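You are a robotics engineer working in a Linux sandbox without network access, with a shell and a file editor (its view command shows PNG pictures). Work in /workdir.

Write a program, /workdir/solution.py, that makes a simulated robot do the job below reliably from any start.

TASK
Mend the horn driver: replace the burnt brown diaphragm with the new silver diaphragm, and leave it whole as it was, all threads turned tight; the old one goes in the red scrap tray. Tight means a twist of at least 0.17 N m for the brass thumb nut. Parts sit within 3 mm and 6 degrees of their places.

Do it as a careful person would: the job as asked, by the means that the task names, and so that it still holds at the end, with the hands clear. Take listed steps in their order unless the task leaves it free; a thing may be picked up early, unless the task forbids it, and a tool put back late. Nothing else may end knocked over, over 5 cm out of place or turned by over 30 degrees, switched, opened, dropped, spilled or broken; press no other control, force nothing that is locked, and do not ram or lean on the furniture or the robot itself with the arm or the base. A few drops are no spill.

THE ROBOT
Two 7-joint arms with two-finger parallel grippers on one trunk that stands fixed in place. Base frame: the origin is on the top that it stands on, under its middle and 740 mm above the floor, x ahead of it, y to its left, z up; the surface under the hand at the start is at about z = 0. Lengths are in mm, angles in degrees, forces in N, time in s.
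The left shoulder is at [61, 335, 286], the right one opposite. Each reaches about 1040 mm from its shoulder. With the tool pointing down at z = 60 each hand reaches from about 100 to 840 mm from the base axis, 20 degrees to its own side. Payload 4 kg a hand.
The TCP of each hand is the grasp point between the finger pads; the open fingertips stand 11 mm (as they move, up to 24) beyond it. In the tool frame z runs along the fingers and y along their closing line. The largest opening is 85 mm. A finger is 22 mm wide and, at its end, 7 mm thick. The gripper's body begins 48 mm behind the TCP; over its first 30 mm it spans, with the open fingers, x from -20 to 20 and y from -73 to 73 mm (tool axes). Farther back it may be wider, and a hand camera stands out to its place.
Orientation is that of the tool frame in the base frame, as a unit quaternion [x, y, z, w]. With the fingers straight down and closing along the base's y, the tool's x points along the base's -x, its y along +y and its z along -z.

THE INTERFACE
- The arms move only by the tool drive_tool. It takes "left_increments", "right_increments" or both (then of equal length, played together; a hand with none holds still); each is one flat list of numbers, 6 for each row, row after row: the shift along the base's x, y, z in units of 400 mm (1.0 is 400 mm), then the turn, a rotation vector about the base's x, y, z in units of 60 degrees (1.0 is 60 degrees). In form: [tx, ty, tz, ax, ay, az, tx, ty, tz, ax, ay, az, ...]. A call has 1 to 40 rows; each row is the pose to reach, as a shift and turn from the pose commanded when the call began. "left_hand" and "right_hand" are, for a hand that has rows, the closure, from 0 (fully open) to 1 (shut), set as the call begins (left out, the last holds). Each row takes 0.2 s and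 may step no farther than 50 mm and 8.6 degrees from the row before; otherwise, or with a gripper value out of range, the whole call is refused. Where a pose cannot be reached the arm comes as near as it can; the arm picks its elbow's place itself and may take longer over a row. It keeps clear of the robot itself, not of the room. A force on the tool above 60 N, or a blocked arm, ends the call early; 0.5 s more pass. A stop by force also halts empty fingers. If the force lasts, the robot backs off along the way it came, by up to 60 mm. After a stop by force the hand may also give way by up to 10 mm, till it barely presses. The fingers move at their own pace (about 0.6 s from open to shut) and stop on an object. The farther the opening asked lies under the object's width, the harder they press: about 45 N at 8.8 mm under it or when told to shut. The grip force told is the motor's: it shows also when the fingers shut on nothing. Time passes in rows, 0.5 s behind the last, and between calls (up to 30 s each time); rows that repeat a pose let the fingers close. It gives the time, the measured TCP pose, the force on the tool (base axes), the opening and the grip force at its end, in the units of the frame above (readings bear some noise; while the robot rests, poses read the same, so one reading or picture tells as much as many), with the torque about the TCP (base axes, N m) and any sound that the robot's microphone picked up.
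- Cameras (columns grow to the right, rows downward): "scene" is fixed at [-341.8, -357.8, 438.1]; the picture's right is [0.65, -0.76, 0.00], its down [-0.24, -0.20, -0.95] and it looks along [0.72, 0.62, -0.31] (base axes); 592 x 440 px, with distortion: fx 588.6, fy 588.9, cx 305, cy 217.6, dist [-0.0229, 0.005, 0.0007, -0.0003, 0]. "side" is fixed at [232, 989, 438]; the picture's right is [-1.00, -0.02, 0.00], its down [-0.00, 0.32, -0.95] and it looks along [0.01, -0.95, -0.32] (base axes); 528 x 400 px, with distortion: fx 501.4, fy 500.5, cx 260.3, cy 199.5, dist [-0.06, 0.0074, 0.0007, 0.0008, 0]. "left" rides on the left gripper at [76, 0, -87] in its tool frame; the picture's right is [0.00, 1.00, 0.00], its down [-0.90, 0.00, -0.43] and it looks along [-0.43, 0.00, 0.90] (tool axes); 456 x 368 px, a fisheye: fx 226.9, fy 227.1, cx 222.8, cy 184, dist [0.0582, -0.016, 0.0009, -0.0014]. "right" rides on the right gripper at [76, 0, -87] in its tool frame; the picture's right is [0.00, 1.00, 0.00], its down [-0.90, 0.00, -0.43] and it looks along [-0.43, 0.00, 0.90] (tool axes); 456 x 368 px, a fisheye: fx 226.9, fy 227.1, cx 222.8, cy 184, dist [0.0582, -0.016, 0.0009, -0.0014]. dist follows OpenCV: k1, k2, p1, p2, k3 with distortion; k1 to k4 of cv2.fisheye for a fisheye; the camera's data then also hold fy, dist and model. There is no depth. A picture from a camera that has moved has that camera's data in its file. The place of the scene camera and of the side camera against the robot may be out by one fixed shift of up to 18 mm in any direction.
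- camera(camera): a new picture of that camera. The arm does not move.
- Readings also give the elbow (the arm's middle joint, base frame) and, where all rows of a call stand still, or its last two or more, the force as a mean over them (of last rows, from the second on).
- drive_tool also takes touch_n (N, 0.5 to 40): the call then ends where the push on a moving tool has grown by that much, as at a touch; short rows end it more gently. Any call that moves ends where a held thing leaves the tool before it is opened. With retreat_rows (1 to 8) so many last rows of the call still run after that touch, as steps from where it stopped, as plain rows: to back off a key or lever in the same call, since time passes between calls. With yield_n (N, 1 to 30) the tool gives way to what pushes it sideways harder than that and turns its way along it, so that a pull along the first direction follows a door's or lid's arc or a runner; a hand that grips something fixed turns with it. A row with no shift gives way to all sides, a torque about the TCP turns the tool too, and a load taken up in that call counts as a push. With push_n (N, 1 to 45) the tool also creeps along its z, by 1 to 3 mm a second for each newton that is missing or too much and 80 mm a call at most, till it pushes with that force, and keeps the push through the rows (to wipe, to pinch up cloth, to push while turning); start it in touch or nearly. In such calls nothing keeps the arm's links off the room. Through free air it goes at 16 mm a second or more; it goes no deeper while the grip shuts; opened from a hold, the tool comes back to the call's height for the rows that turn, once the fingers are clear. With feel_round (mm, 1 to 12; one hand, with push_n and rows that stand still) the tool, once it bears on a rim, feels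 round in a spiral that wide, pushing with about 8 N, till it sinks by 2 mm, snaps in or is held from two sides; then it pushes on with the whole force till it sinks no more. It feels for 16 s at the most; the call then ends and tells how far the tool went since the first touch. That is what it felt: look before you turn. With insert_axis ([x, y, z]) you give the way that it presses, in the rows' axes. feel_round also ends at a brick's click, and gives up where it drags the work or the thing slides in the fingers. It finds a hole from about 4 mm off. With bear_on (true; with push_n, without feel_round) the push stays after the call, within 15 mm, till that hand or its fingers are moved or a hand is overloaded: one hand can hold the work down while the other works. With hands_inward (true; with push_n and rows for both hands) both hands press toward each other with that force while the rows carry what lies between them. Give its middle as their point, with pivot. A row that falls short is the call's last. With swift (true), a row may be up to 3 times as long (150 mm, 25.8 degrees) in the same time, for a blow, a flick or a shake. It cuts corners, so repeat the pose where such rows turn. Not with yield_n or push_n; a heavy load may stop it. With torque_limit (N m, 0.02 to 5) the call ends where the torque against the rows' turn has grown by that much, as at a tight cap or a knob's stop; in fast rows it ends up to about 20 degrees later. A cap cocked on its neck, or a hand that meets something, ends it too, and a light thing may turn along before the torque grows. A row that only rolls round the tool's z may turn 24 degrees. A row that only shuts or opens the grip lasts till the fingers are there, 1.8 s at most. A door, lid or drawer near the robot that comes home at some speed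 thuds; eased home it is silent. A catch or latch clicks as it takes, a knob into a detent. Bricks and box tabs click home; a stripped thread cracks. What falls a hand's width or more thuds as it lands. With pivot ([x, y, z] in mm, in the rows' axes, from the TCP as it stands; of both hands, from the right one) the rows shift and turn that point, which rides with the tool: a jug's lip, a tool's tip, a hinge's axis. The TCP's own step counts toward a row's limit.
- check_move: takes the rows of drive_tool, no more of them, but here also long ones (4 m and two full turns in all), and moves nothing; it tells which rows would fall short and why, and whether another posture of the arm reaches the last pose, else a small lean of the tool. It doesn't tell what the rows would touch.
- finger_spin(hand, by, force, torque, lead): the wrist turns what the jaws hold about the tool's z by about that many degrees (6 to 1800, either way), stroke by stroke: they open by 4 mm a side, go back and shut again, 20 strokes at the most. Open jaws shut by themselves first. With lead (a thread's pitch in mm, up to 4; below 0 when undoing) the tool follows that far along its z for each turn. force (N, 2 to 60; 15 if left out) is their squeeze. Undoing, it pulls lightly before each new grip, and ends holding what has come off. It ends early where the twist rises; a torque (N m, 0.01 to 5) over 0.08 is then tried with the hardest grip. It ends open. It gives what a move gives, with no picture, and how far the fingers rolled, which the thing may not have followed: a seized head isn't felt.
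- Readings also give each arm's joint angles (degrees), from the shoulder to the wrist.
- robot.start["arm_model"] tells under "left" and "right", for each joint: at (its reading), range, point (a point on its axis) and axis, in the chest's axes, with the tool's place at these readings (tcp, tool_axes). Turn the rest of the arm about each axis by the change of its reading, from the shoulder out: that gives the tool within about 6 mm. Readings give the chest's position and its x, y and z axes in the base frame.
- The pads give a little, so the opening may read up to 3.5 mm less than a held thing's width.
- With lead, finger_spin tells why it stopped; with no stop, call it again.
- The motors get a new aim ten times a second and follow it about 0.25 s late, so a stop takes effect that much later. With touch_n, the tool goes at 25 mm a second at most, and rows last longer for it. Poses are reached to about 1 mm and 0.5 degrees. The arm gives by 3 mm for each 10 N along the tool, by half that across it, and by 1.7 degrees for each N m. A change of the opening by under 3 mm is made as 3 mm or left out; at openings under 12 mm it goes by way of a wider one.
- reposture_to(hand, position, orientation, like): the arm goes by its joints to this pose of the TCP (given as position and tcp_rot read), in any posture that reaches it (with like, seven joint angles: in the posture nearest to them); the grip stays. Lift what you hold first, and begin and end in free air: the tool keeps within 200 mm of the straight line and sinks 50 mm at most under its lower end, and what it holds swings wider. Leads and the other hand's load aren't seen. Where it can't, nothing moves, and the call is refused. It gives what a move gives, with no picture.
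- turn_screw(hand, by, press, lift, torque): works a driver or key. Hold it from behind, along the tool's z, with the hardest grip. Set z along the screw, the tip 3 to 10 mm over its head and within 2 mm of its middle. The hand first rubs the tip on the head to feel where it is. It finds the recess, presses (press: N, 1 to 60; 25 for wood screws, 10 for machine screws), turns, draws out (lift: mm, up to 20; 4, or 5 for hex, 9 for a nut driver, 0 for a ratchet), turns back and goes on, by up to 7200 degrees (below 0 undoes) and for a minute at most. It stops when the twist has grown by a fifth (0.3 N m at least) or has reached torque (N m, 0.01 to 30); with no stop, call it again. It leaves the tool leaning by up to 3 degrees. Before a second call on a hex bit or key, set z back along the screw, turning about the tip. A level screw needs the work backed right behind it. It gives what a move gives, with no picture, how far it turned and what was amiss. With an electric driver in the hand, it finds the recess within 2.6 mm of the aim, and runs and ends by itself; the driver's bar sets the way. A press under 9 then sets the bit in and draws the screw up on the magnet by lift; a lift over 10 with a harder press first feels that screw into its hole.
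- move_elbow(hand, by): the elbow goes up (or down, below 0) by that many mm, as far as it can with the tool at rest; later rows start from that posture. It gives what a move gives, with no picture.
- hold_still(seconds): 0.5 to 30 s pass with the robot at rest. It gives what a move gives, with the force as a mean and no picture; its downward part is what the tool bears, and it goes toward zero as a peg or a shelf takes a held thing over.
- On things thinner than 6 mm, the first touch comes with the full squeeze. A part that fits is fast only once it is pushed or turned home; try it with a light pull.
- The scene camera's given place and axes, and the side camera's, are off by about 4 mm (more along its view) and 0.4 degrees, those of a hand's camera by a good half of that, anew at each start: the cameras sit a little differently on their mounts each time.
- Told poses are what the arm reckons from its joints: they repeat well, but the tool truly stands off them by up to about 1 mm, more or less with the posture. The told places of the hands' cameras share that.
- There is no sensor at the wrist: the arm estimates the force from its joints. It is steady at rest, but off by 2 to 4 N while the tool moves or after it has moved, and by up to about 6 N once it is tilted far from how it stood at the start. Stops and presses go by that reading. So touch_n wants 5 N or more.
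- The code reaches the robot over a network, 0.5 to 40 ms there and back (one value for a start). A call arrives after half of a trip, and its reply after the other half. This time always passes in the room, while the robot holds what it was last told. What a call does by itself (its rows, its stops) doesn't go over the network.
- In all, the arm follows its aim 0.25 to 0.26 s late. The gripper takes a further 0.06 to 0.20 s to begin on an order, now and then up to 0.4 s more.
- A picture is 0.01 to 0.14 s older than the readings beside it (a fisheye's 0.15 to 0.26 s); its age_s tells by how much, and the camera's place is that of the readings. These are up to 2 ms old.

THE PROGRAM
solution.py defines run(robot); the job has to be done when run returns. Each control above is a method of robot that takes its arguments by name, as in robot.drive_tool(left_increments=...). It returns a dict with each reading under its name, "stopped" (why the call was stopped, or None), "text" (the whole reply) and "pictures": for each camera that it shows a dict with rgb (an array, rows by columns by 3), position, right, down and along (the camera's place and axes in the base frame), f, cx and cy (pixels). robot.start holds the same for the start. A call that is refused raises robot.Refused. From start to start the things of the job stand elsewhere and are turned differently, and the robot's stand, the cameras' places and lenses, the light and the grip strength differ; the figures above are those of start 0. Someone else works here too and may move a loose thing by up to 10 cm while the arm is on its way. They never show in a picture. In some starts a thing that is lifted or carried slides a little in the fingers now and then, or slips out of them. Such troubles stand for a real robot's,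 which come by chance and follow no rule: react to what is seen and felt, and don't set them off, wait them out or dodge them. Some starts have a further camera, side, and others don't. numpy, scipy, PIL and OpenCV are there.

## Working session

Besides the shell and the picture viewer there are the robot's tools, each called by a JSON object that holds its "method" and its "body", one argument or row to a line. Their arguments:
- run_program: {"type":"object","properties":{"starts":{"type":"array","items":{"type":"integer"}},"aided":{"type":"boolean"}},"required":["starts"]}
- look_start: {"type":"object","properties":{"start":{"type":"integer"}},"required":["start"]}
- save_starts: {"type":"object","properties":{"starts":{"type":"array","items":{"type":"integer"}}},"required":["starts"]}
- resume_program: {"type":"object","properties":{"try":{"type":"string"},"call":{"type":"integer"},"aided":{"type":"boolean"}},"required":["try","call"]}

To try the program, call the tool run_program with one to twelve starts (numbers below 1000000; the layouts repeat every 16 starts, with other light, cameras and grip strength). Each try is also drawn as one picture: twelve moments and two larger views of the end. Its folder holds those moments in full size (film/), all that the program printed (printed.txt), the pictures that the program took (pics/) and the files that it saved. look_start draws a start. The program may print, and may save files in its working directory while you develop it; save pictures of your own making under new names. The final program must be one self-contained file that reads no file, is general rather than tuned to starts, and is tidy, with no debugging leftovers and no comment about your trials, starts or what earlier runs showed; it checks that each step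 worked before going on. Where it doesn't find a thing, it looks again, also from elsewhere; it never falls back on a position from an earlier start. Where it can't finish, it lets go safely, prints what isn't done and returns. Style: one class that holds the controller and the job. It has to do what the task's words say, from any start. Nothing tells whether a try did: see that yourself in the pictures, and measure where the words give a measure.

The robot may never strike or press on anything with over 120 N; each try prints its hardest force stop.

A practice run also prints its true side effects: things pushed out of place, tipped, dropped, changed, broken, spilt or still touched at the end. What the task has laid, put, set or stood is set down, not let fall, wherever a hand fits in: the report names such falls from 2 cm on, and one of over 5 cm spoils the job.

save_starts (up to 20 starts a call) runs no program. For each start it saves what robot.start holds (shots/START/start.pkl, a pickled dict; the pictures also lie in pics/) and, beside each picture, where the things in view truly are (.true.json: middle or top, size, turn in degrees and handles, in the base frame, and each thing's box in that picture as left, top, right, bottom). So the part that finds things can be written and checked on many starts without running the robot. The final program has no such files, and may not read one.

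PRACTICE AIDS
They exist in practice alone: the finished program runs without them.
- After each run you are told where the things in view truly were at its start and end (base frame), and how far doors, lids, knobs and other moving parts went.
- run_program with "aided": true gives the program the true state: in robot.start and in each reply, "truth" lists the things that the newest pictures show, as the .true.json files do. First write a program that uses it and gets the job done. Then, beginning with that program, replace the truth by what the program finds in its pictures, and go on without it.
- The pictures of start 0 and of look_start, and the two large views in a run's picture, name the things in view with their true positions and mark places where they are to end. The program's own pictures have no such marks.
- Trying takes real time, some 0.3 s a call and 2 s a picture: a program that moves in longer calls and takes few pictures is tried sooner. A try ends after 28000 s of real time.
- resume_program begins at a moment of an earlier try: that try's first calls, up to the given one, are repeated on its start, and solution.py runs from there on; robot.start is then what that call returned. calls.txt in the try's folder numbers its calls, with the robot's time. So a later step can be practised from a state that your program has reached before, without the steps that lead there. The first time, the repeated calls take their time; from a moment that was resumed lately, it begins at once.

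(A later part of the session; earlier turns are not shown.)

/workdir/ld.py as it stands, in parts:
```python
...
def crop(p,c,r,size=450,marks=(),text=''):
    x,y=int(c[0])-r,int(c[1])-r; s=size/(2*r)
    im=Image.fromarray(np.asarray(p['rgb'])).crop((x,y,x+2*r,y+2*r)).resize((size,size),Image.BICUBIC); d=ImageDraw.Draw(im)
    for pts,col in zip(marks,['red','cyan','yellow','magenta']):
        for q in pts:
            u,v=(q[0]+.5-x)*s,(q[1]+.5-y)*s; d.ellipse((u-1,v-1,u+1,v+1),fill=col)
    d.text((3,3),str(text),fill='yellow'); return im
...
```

{"method": "run_program", "body": {
  "starts": [104,107,109,110,4808,73211,250013,881230,1601,32006,640012,999987]
}}

```text
start 104: the program ran to its end; ended at 3315 s after 1265 calls; force stops 0; side effects: none; picture: runs/026_start104/film.png
truly, at the start (base frame, mm): horn driver magnet middle [564.0, -61.0, 41.0], turned -34.0 degrees; new silver diaphragm middle [265.0, -120.0, 8.0], turned -149.0 degrees; blue clamp ring middle [564.0, -61.0, 61.0], turned -34.0 degrees; black back cover middle [564.0, -61.0, 74.0], turned -34.0 degrees; brass thumb nut middle [609.0, -52.0, 83.0], turned -34.0 degrees; brass thumb nut middle [556.0, -16.0, 83.0], turned -34.0 degrees; brass thumb nut middle [519.0, -69.0, 83.0], turned -34.0 degrees; brass thumb nut middle [573.0, -106.0, 83.0], turned -34.0 degrees; burnt brown diaphragm middle [564.0, -61.0, 51.0], turned -34.0 degrees; red scrap tray top [853.0, -70.0, 4.0], turned -1.0 degrees; leaflet middle [405.0, 223.0, 133.0], turned 4.0 degrees
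truly, at the end (base frame, mm): horn driver magnet middle [564.0, -60.0, 41.0], turned -35.0 degrees; new silver diaphragm middle [565.0, -60.0, 51.0], turned -35.0 degrees; blue clamp ring middle [565.0, -61.0, 61.0], turned -34.0 degrees; yellow damping pad middle [565.0, -61.0, 67.0], turned -34.0 degrees; black back cover middle [564.0, -61.0, 74.0], turned -35.0 degrees; brass thumb nut middle [610.0, -52.0, 83.0], turned -83.0 degrees; brass thumb nut middle [556.0, -15.0, 83.0], turned 128.0 degrees; brass thumb nut middle [519.0, -69.0, 83.0], turned -90.0 degrees; brass thumb nut middle [573.0, -106.0, 83.0], turned 63.0 degrees; burnt brown diaphragm middle [859.0, -69.0, 12.0], turned -32.0 degrees; red scrap tray top [853.0, -70.0, 4.0], turned -1.0 degrees
The horn driver is mended.

start 107: the program ran to its end; ended at 3337 s after 1278 calls; force stops 0; side effects: none; picture: runs/026_start107/film.png
truly, at the start (base frame, mm): horn driver magnet middle [582.0, 12.0, 41.0], turned -41.0 degrees; new silver diaphragm middle [356.0, -81.0, 8.0], turned 39.0 degrees; blue clamp ring middle [582.0, 12.0, 61.0], turned -41.0 degrees; black back cover middle [582.0, 12.0, 74.0], turned -41.0 degrees; brass thumb nut middle [627.0, 15.0, 83.0], turned -41.0 degrees; brass thumb nut middle [578.0, 58.0, 83.0], turned -41.0 degrees; brass thumb nut middle [536.0, 8.0, 83.0], turned -41.0 degrees; brass thumb nut middle [585.0, -34.0, 83.0], turned -41.0 degrees; burnt brown diaphragm middle [582.0, 12.0, 51.0], turned -41.0 degrees; red scrap tray top [864.0, -58.0, 4.0], turned -5.0 degrees; leaflet middle [565.0, 285.0, 133.0], turned -16.0 degrees
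truly, at the end (base frame, mm): horn driver magnet middle [581.0, 12.0, 41.0], turned -42.0 degrees; new silver diaphragm middle [582.0, 12.0, 51.0], turned -41.0 degrees; blue clamp ring middle [581.0, 12.0, 61.0], turned -42.0 degrees; yellow damping pad middle [581.0, 13.0, 67.0], turned -42.0 degrees; black back cover middle [582.0, 12.0, 74.0], turned -42.0 degrees; brass thumb nut middle [627.0, 15.0, 83.0], turned 123.0 degrees; brass thumb nut middle [579.0, 58.0, 83.0], turned 119.0 degrees; brass thumb nut middle [535.0, 10.0, 83.0], turned 128.0 degrees; brass thumb nut middle [584.0, -34.0, 83.0], turned 116.0 degrees; burnt brown diaphragm middle [871.0, -55.0, 12.0], turned 61.0 degrees; red scrap tray top [864.0, -58.0, 4.0], turned -5.0 degrees
The horn driver is mended.

start 109: the program ran to its end; ended at 3715 s after 1459 calls; force stops 0; side effects: none; picture: runs/026_start109/film.png
truly, at the start (base frame, mm): horn driver magnet middle [521.0, 125.0, 41.0], turned 53.0 degrees; new silver diaphragm middle [604.0, -107.0, 8.0], turned -5.0 degrees; blue clamp ring middle [521.0, 125.0, 61.0], turned 53.0 degrees; black back cover middle [521.0, 125.0, 74.0], turned 53.0 degrees; brass thumb nut middle [514.0, 171.0, 83.0], turned 53.0 degrees; brass thumb nut middle [475.0, 119.0, 83.0], turned 53.0 degrees; brass thumb nut middle [527.0, 80.0, 83.0], turned 53.0 degrees; brass thumb nut middle [566.0, 131.0, 83.0], turned 53.0 degrees; burnt brown diaphragm middle [521.0, 125.0, 51.0], turned 53.0 degrees; red scrap tray top [711.0, 154.0, 4.0], turned -173.0 degrees; leaflet middle [472.0, 362.0, 133.0], turned 16.0 degrees; red scrap tray middle [711.0, 154.0, 15.0], turned -173.0 degrees
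truly, at the end (base frame, mm): horn driver magnet middle [521.0, 125.0, 41.0], turned 52.0 degrees; new silver diaphragm middle [521.0, 126.0, 51.0], turned 52.0 degrees; blue clamp ring middle [522.0, 126.0, 61.0], turned 52.0 degrees; black back cover middle [520.0, 126.0, 74.0], turned 52.0 degrees; brass thumb nut middle [516.0, 171.0, 83.0], turned 177.0 degrees; brass thumb nut middle [475.0, 120.0, 83.0], turned -11.0 degrees; brass thumb nut middle [526.0, 80.0, 83.0], turned -19.0 degrees; brass thumb nut middle [567.0, 131.0, 83.0], turned -86.0 degrees; burnt brown diaphragm middle [712.0, 155.0, 12.0], turned 0.0 degrees; red scrap tray top [711.0, 154.0, 4.0], turned -173.0 degrees
Hitch in 'tighten the nuts': nut 3 doesn't get tight
The horn driver is mended.

start 110: the program ran to its end; ended at 3351 s after 1283 calls; force stops 0; side effects: none; picture: runs/026_start110/film.png
truly, at the start (base frame, mm): horn driver magnet middle [627.0, 50.0, 41.0], turned 12.0 degrees; new silver diaphragm middle [580.0, -186.0, 8.0], turned -150.0 degrees; blue clamp ring middle [627.0, 50.0, 61.0], turned 12.0 degrees; black back cover middle [627.0, 50.0, 74.0], turned 12.0 degrees; brass thumb nut middle [652.0, 88.0, 83.0], turned 12.0 degrees; brass thumb nut middle [588.0, 75.0, 83.0], turned 12.0 degrees; brass thumb nut middle [601.0, 12.0, 83.0], turned 12.0 degrees; brass thumb nut middle [665.0, 25.0, 83.0], turned 12.0 degrees; burnt brown diaphragm middle [627.0, 50.0, 51.0], turned 12.0 degrees; red scrap tray top [943.0, -61.0, 4.0], turned -2.0 degrees; leaflet middle [584.0, 250.0, 133.0], turned 0.0 degrees
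truly, at the end (base frame, mm): horn driver magnet middle [627.0, 50.0, 41.0], turned 12.0 degrees; new silver diaphragm middle [628.0, 50.0, 51.0], turned 11.0 degrees; blue clamp ring middle [627.0, 50.0, 61.0], turned 12.0 degrees; black back cover middle [627.0, 50.0, 74.0], turned 12.0 degrees; brass thumb nut middle [652.0, 89.0, 83.0], turned 21.0 degrees; brass thumb nut middle [589.0, 76.0, 83.0], turned 37.0 degrees; brass thumb nut middle [602.0, 12.0, 83.0], turned 34.0 degrees; brass thumb nut middle [665.0, 25.0, 83.0], turned 2.0 degrees; burnt brown diaphragm middle [952.0, -58.0, 12.0], turned -31.0 degrees; red scrap tray top [944.0, -61.0, 4.0], turned -2.0 degrees
Hitch in 'screw on nut 4': the nut 4 has slid in the fingers
The horn driver is mended.

start 4808: the program ran to its end; ended at 4047 s after 1658 calls; force stops 0; side effects: none; picture: runs/026_start4808/film.png
truly, at the start (base frame, mm): horn driver magnet middle [564.0, -61.0, 41.0], turned -34.0 degrees; new silver diaphragm middle [265.0, -120.0, 8.0], turned -149.0 degrees; blue clamp ring middle [564.0, -61.0, 61.0], turned -34.0 degrees; black back cover middle [564.0, -61.0, 74.0], turned -34.0 degrees; brass thumb nut middle [609.0, -52.0, 83.0], turned -34.0 degrees; brass thumb nut middle [556.0, -16.0, 83.0], turned -34.0 degrees; brass thumb nut middle [519.0, -69.0, 83.0], turned -34.0 degrees; brass thumb nut middle [573.0, -106.0, 83.0], turned -34.0 degrees; burnt brown diaphragm middle [564.0, -61.0, 51.0], turned -34.0 degrees; red scrap tray top [853.0, -70.0, 4.0], turned -1.0 degrees; leaflet middle [405.0, 223.0, 133.0], turned 4.0 degrees
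truly, at the end (base frame, mm): horn driver magnet middle [564.0, -61.0, 41.0], turned -35.0 degrees; new silver diaphragm middle [564.0, -62.0, 51.0], turned -35.0 degrees; blue clamp ring middle [565.0, -61.0, 61.0], turned -35.0 degrees; black back cover middle [565.0, -61.0, 74.0], turned -35.0 degrees; brass thumb nut middle [610.0, -53.0, 83.0], turned 151.0 degrees; brass thumb nut middle [556.0, -16.0, 83.0], turned 135.0 degrees; brass thumb nut middle [519.0, -69.0, 83.0], turned -67.0 degrees; brass thumb nut middle [573.0, -106.0, 83.0], turned 68.0 degrees; burnt brown diaphragm middle [855.0, -70.0, 12.0], turned 60.0 degrees; red scrap tray top [853.0, -70.0, 4.0], turned -1.0 degrees
Hitch in 'take off the cover': the cover has slipped away
Hitch in 'screw on nut 1': the nut 1 has slipped away
Hitch in 'screw on nut 1': the nut 1 has slipped away
Hitch in 'screw on nut 1': the nut 1 met something on its way down
Hitch in 'screw on nut 1': the nut 1 has slipped away
Hitch in 'screw on nut 1': the nut 1 has slipped away
The horn driver is mended.

start 73211: the program ran to its end; ended at 3309 s after 1282 calls; force stops 0; side effects: none; picture: runs/026_start73211/film.png
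truly, at the start (base frame, mm): horn driver magnet middle [582.0, 12.0, 41.0], turned -41.0 degrees; new silver diaphragm middle [356.0, -81.0, 8.0], turned 39.0 degrees; blue clamp ring middle [582.0, 12.0, 61.0], turned -41.0 degrees; black back cover middle [582.0, 12.0, 74.0], turned -41.0 degrees; brass thumb nut middle [627.0, 15.0, 83.0], turned -41.0 degrees; brass thumb nut middle [578.0, 58.0, 83.0], turned -41.0 degrees; brass thumb nut middle [536.0, 8.0, 83.0], turned -41.0 degrees; brass thumb nut middle [585.0, -34.0, 83.0], turned -41.0 degrees; burnt brown diaphragm middle [582.0, 12.0, 51.0], turned -41.0 degrees; red scrap tray top [864.0, -58.0, 4.0], turned -5.0 degrees; leaflet middle [565.0, 285.0, 133.0], turned -16.0 degrees
truly, at the end (base frame, mm): horn driver magnet middle [582.0, 12.0, 41.0], turned -41.0 degrees; new silver diaphragm middle [582.0, 11.0, 51.0], turned -42.0 degrees; blue clamp ring middle [582.0, 12.0, 61.0], turned -41.0 degrees; yellow damping pad middle [582.0, 12.0, 67.0], turned -41.0 degrees; black back cover middle [582.0, 12.0, 74.0], turned -41.0 degrees; brass thumb nut middle [628.0, 14.0, 83.0], turned 126.0 degrees; brass thumb nut middle [579.0, 57.0, 83.0], turned 128.0 degrees; brass thumb nut middle [536.0, 9.0, 83.0], turned 133.0 degrees; brass thumb nut middle [585.0, -34.0, 83.0], turned 125.0 degrees; burnt brown diaphragm middle [872.0, -57.0, 12.0], turned -28.0 degrees; red scrap tray top [864.0, -58.0, 4.0], turned -5.0 degrees
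Hitch in 'fit the cover': the cover has slipped away
The horn driver is mended.

start 250013: the program ran to its end; ended at 3324 s after 1302 calls; force stops 0; side effects: none; picture: runs/026_start250013/film.png
truly, at the start (base frame, mm): horn driver magnet middle [521.0, 125.0, 41.0], turned 53.0 degrees; new silver diaphragm middle [604.0, -107.0, 8.0], turned -5.0 degrees; blue clamp ring middle [521.0, 125.0, 61.0], turned 53.0 degrees; black back cover middle [521.0, 125.0, 74.0], turned 53.0 degrees; brass thumb nut middle [514.0, 171.0, 83.0], turned 53.0 degrees; brass thumb nut middle [475.0, 119.0, 83.0], turned 53.0 degrees; brass thumb nut middle [527.0, 80.0, 83.0], turned 53.0 degrees; brass thumb nut middle [566.0, 131.0, 83.0], turned 53.0 degrees; burnt brown diaphragm middle [521.0, 125.0, 51.0], turned 53.0 degrees; red scrap tray top [711.0, 154.0, 4.0], turned -173.0 degrees; leaflet middle [472.0, 362.0, 133.0], turned 16.0 degrees
truly, at the end (base frame, mm): horn driver magnet middle [521.0, 125.0, 41.0], turned 52.0 degrees; new silver diaphragm middle [521.0, 125.0, 51.0], turned 53.0 degrees; blue clamp ring middle [520.0, 125.0, 61.0], turned 52.0 degrees; black back cover middle [520.0, 125.0, 74.0], turned 52.0 degrees; brass thumb nut middle [516.0, 171.0, 83.0], turned -86.0 degrees; brass thumb nut middle [476.0, 119.0, 83.0], turned 21.0 degrees; brass thumb nut middle [527.0, 79.0, 83.0], turned -29.0 degrees; brass thumb nut middle [567.0, 131.0, 83.0], turned -87.0 degrees; burnt brown diaphragm middle [714.0, 155.0, 12.0], turned 0.0 degrees; red scrap tray top [711.0, 154.0, 4.0], turned -173.0 degrees
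Hitch in 'screw on nut 3': the nut 3 has slipped away
The horn driver is mended.

start 881230: the program ran to its end; ended at 3727 s after 1468 calls; force stops 0; side effects: none; picture: runs/026_start881230/film.png
truly, at the start (base frame, mm): horn driver magnet middle [627.0, 50.0, 41.0], turned 12.0 degrees; new silver diaphragm middle [580.0, -186.0, 8.0], turned -150.0 degrees; blue clamp ring middle [627.0, 50.0, 61.0], turned 12.0 degrees; black back cover middle [627.0, 50.0, 74.0], turned 12.0 degrees; brass thumb nut middle [652.0, 88.0, 83.0], turned 12.0 degrees; brass thumb nut middle [588.0, 75.0, 83.0], turned 12.0 degrees; brass thumb nut middle [601.0, 12.0, 83.0], turned 12.0 degrees; brass thumb nut middle [665.0, 25.0, 83.0], turned 12.0 degrees; burnt brown diaphragm middle [627.0, 50.0, 51.0], turned 12.0 degrees; red scrap tray top [943.0, -61.0, 4.0], turned -2.0 degrees; leaflet middle [584.0, 250.0, 133.0], turned 0.0 degrees
truly, at the end (base frame, mm): horn driver magnet middle [627.0, 50.0, 41.0], turned 11.0 degrees; new silver diaphragm middle [628.0, 50.0, 51.0], turned 11.0 degrees; blue clamp ring middle [627.0, 50.0, 61.0], turned 11.0 degrees; black back cover middle [628.0, 51.0, 74.0], turned 10.0 degrees; brass thumb nut middle [653.0, 88.0, 83.0], turned -8.0 degrees; brass thumb nut middle [589.0, 76.0, 83.0], turned 25.0 degrees; brass thumb nut middle [601.0, 12.0, 83.0], turned -14.0 degrees; brass thumb nut middle [665.0, 24.0, 83.0], turned -15.0 degrees; burnt brown diaphragm middle [951.0, -58.0, 12.0], turned -30.0 degrees; red scrap tray top [944.0, -61.0, 4.0], turned -2.0 degrees
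Hitch in 'tighten the nuts': nut 3 doesn't get tight
The horn driver is mended.

start 1601: the program ran to its end; ended at 3388 s after 1299 calls; force stops 0; side effects: none; picture: runs/026_start1601/film.png
truly, at the start (base frame, mm): horn driver magnet middle [585.0, -108.0, 41.0], turned 66.0 degrees; new silver diaphragm middle [456.0, 37.0, 8.0], turned -20.0 degrees; blue clamp ring middle [585.0, -108.0, 61.0], turned 66.0 degrees; black back cover middle [585.0, -108.0, 74.0], turned 66.0 degrees; brass thumb nut middle [568.0, -65.0, 83.0], turned 66.0 degrees; brass thumb nut middle [542.0, -125.0, 83.0], turned 66.0 degrees; brass thumb nut middle [601.0, -151.0, 83.0], turned 66.0 degrees; brass thumb nut middle [627.0, -91.0, 83.0], turned 66.0 degrees; burnt brown diaphragm middle [585.0, -108.0, 51.0], turned 66.0 degrees; red scrap tray top [979.0, 3.0, 4.0], turned -1.0 degrees; leaflet middle [690.0, 221.0, 133.0], turned -10.0 degrees
truly, at the end (base frame, mm): horn driver magnet middle [585.0, -108.0, 41.0], turned 66.0 degrees; new silver diaphragm middle [585.0, -108.0, 51.0], turned 66.0 degrees; blue clamp ring middle [585.0, -107.0, 61.0], turned 66.0 degrees; black back cover middle [585.0, -109.0, 74.0], turned 66.0 degrees; brass thumb nut middle [569.0, -65.0, 83.0], turned 69.0 degrees; brass thumb nut middle [542.0, -124.0, 83.0], turned -97.0 degrees; brass thumb nut middle [601.0, -151.0, 83.0], turned -52.0 degrees; brass thumb nut middle [628.0, -91.0, 83.0], turned 34.0 degrees; burnt brown diaphragm middle [989.0, 9.0, 12.0], turned 153.0 degrees; red scrap tray top [979.0, 2.0, 4.0], turned -1.0 degrees
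Hitch in 'put the old diaphragm in the tray': the left hand fell short of its pose
The horn driver is mended.

start 32006: the program ran to its end; ended at 3251 s after 1265 calls; force stops 0; side effects: none; picture: runs/026_start32006/film.png
truly, at the start (base frame, mm): horn driver magnet middle [243.0, 109.0, 41.0], turned 136.0 degrees; new silver diaphragm middle [412.0, 304.0, 8.0], turned 30.0 degrees; blue clamp ring middle [243.0, 109.0, 61.0], turned 136.0 degrees; black back cover middle [243.0, 109.0, 74.0], turned 136.0 degrees; brass thumb nut middle [197.0, 108.0, 83.0], turned 136.0 degrees; brass thumb nut middle [244.0, 63.0, 83.0], turned 136.0 degrees; brass thumb nut middle [289.0, 110.0, 83.0], turned 136.0 degrees; brass thumb nut middle [242.0, 155.0, 83.0], turned 136.0 degrees; burnt brown diaphragm middle [243.0, 109.0, 51.0], turned 136.0 degrees; red scrap tray top [39.0, -148.0, 4.0], turned -137.0 degrees; leaflet middle [529.0, -33.0, 133.0], turned -156.0 degrees
truly, at the end (base frame, mm): horn driver magnet middle [243.0, 109.0, 41.0], turned 136.0 degrees; new silver diaphragm middle [243.0, 108.0, 51.0], turned 136.0 degrees; blue clamp ring middle [243.0, 109.0, 61.0], turned 135.0 degrees; yellow damping pad middle [243.0, 109.0, 67.0], turned 135.0 degrees; black back cover middle [244.0, 109.0, 74.0], turned 136.0 degrees; brass thumb nut middle [197.0, 108.0, 83.0], turned 19.0 degrees; brass thumb nut middle [244.0, 63.0, 83.0], turned 7.0 degrees; brass thumb nut middle [289.0, 110.0, 83.0], turned 1.0 degrees; brass thumb nut middle [242.0, 155.0, 83.0], turned -5.0 degrees; burnt brown diaphragm middle [39.0, -149.0, 12.0], turned 60.0 degrees; red scrap tray top [39.0, -148.0, 4.0], turned -137.0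 degrees
The horn driver is mended.

start 640012: the program ran to its end; ended at 3226 s after 1248 calls; force stops 0; side effects: none; picture: runs/026_start640012/film.png
truly, at the start (base frame, mm): horn driver magnet middle [535.0, -233.0, 41.0], turned -30.0 degrees; new silver diaphragm middle [595.0, -52.0, 8.0], turned 84.0 degrees; blue clamp ring middle [535.0, -233.0, 61.0], turned -30.0 degrees; black back cover middle [535.0, -233.0, 74.0], turned -30.0 degrees; brass thumb nut middle [579.0, -220.0, 83.0], turned -30.0 degrees; brass thumb nut middle [522.0, -188.0, 83.0], turned -30.0 degrees; brass thumb nut middle [490.0, -245.0, 83.0], turned -30.0 degrees; brass thumb nut middle [547.0, -277.0, 83.0], turned -30.0 degrees; burnt brown diaphragm middle [535.0, -233.0, 51.0], turned -30.0 degrees; red scrap tray top [910.0, -149.0, 4.0], turned -6.0 degrees; leaflet middle [680.0, 217.0, 133.0], turned 0.0 degrees
truly, at the end (base frame, mm): horn driver magnet middle [534.0, -233.0, 41.0], turned -30.0 degrees; new silver diaphragm middle [535.0, -232.0, 51.0], turned -30.0 degrees; blue clamp ring middle [535.0, -233.0, 61.0], turned -29.0 degrees; black back cover middle [534.0, -233.0, 74.0], turned -30.0 degrees; brass thumb nut middle [579.0, -221.0, 83.0], turned 131.0 degrees; brass thumb nut middle [523.0, -188.0, 83.0], turned 70.0 degrees; brass thumb nut middle [490.0, -245.0, 83.0], turned 139.0 degrees; brass thumb nut middle [546.0, -277.0, 83.0], turned 129.0 degrees; burnt brown diaphragm middle [916.0, -147.0, 12.0], turned -31.0 degrees; red scrap tray top [910.0, -149.0, 4.0], turned -6.0 degrees
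The horn driver is mended.

start 999987: the program ran to its end; ended at 3451 s after 1359 calls; force stops 0; side effects: none; picture: runs/026_start999987/film.png
truly, at the start (base frame, mm): horn driver magnet middle [317.0, 122.0, 41.0], turned -125.0 degrees; new silver diaphragm middle [344.0, 364.0, 8.0], turned -143.0 degrees; blue clamp ring middle [317.0, 122.0, 61.0], turned -125.0 degrees; black back cover middle [317.0, 122.0, 74.0], turned -125.0 degrees; brass thumb nut middle [325.0, 77.0, 83.0], turned -125.0 degrees; brass thumb nut middle [362.0, 130.0, 83.0], turned -125.0 degrees; brass thumb nut middle [309.0, 167.0, 83.0], turned -125.0 degrees; brass thumb nut middle [272.0, 114.0, 83.0], turned -125.0 degrees; burnt brown diaphragm middle [317.0, 122.0, 51.0], turned -125.0 degrees; red scrap tray top [302.0, -108.0, 4.0], turned -95.0 degrees; leaflet middle [588.0, 348.0, 133.0], turned -98.0 degrees; red scrap tray middle [302.0, -108.0, 15.0], turned -95.0 degrees
truly, at the end (base frame, mm): horn driver magnet middle [317.0, 122.0, 41.0], turned -126.0 degrees; new silver diaphragm middle [318.0, 122.0, 51.0], turned -127.0 degrees; blue clamp ring middle [317.0, 121.0, 61.0], turned -126.0 degrees; yellow damping pad middle [318.0, 120.0, 67.0], turned -126.0 degrees; black back cover middle [317.0, 121.0, 74.0], turned -126.0 degrees; brass thumb nut middle [325.0, 77.0, 83.0], turned -30.0 degrees; brass thumb nut middle [362.0, 130.0, 83.0], turned 44.0 degrees; brass thumb nut middle [310.0, 167.0, 83.0], turned -98.0 degrees; brass thumb nut middle [272.0, 115.0, 83.0], turned 28.0 degrees; burnt brown diaphragm middle [301.0, -107.0, 12.0], turned -151.0 degrees; red scrap tray top [302.0, -108.0, 4.0], turned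 -95.0 degrees
Hitch in 'screw on nut 4': the nut 4 has slid in the fingers
Hitch in 'screw on nut 4': the nut 4 has slipped away
The horn driver is mended.
```

```bash
cd /workdir && python - <<'E'
import glob
from PIL import Image, ImageDraw
R=sorted(glob.glob('runs/023_start*/'))+sorted(glob.glob('runs/026_start*/'))
M=Image.new('RGB',(6*230,4*210))
for i,r in enumerate(R):
    f=max(glob.glob(r+'pics/*.png'),key=lambda x:int(x.split('/')[-1].split('_')[0]))
    im=Image.open(f).convert('RGB').crop((125,0,325,183)).resize((230,210),Image.BICUBIC); ImageDraw.Draw(im).text((2,196),r.split('start')[1][:-1],fill='yellow')
    M.paste(im,(i%6*230,i//6*210))
M.save('/tmp/m.png')
E
cat runs/023_start*/printed.txt runs/026_start*/printed.txt | sed "s/.*': //; s/nut [0-9]/nut/" | sort | uniq -c; grep -l "slipped away" runs/023_start*/printed.txt runs/026_start*/printed.txt | wc -l; cmp solution.py runs/026_start104/solution.py && cmp solution.py runs/023_start96/solution.py && echo "final file = tested file"; grep -n -i "truth\|open(\|pickle\|debug\|trial" solution.py
```

```text
     24 The horn driver is mended.
      3 nut doesn't get tight
      1 something lies on the spot that was free
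      2 the cover has slipped away
      1 the left hand fell short of its pose
      2 the nut has slid in the fingers
      7 the nut has slipped away
      1 the nut met something on its way down
      1 the ring has slid in the fingers
5
final file = tested file
```

View /tmp/m.png

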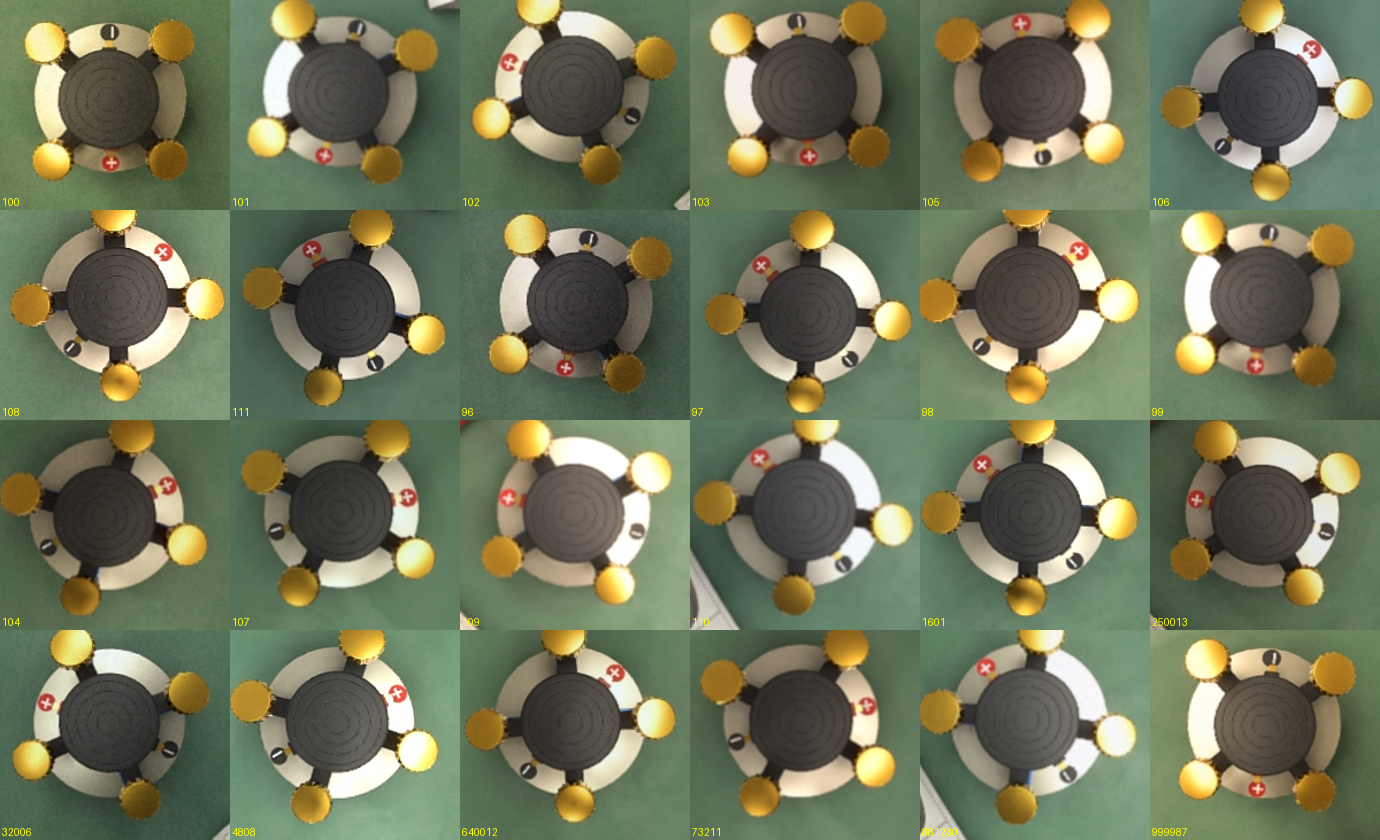

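View /workdir/runs/026_start4808/film.png

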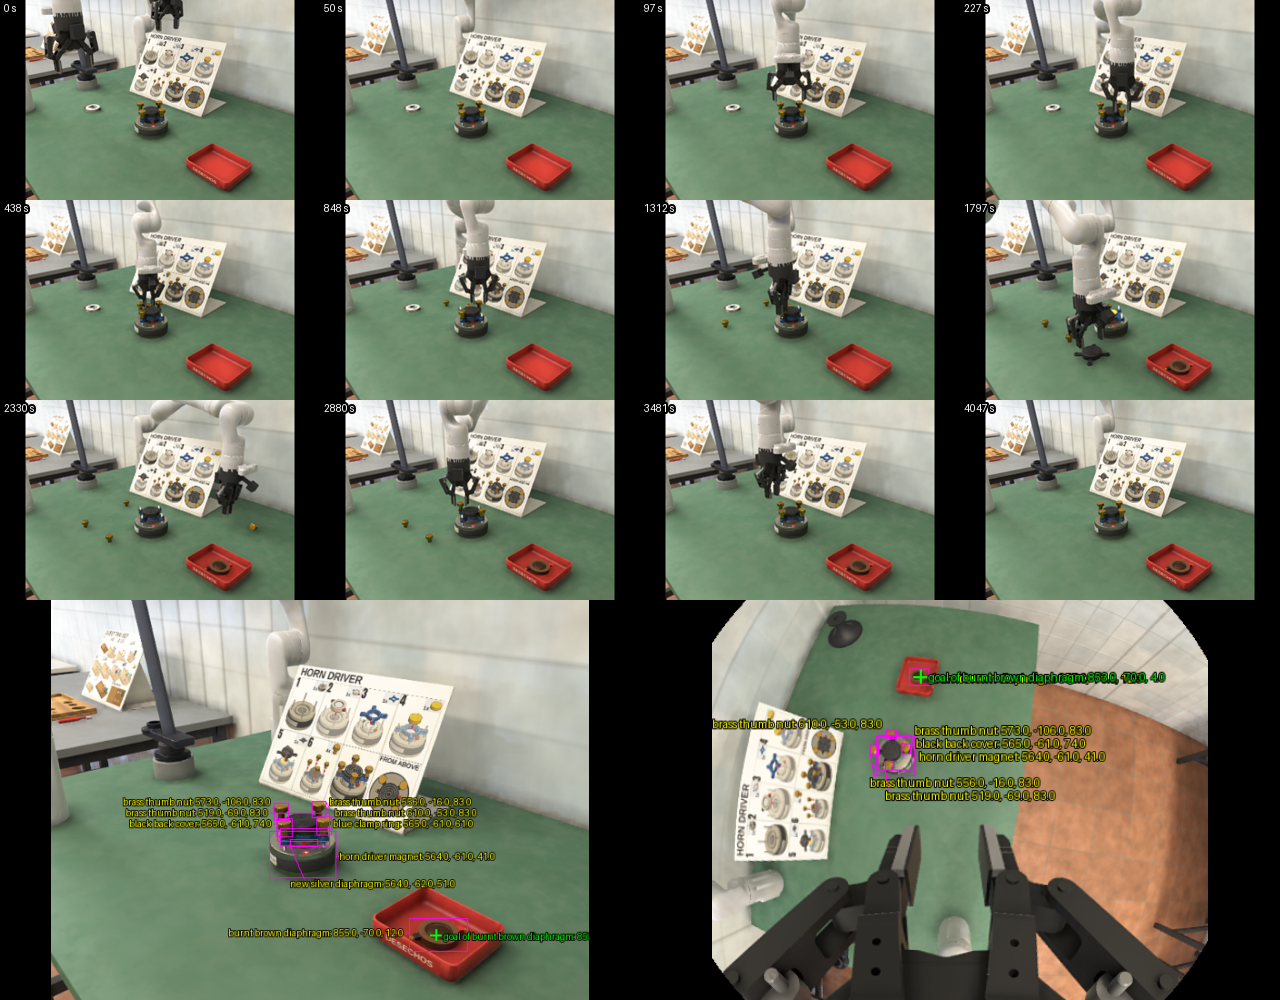

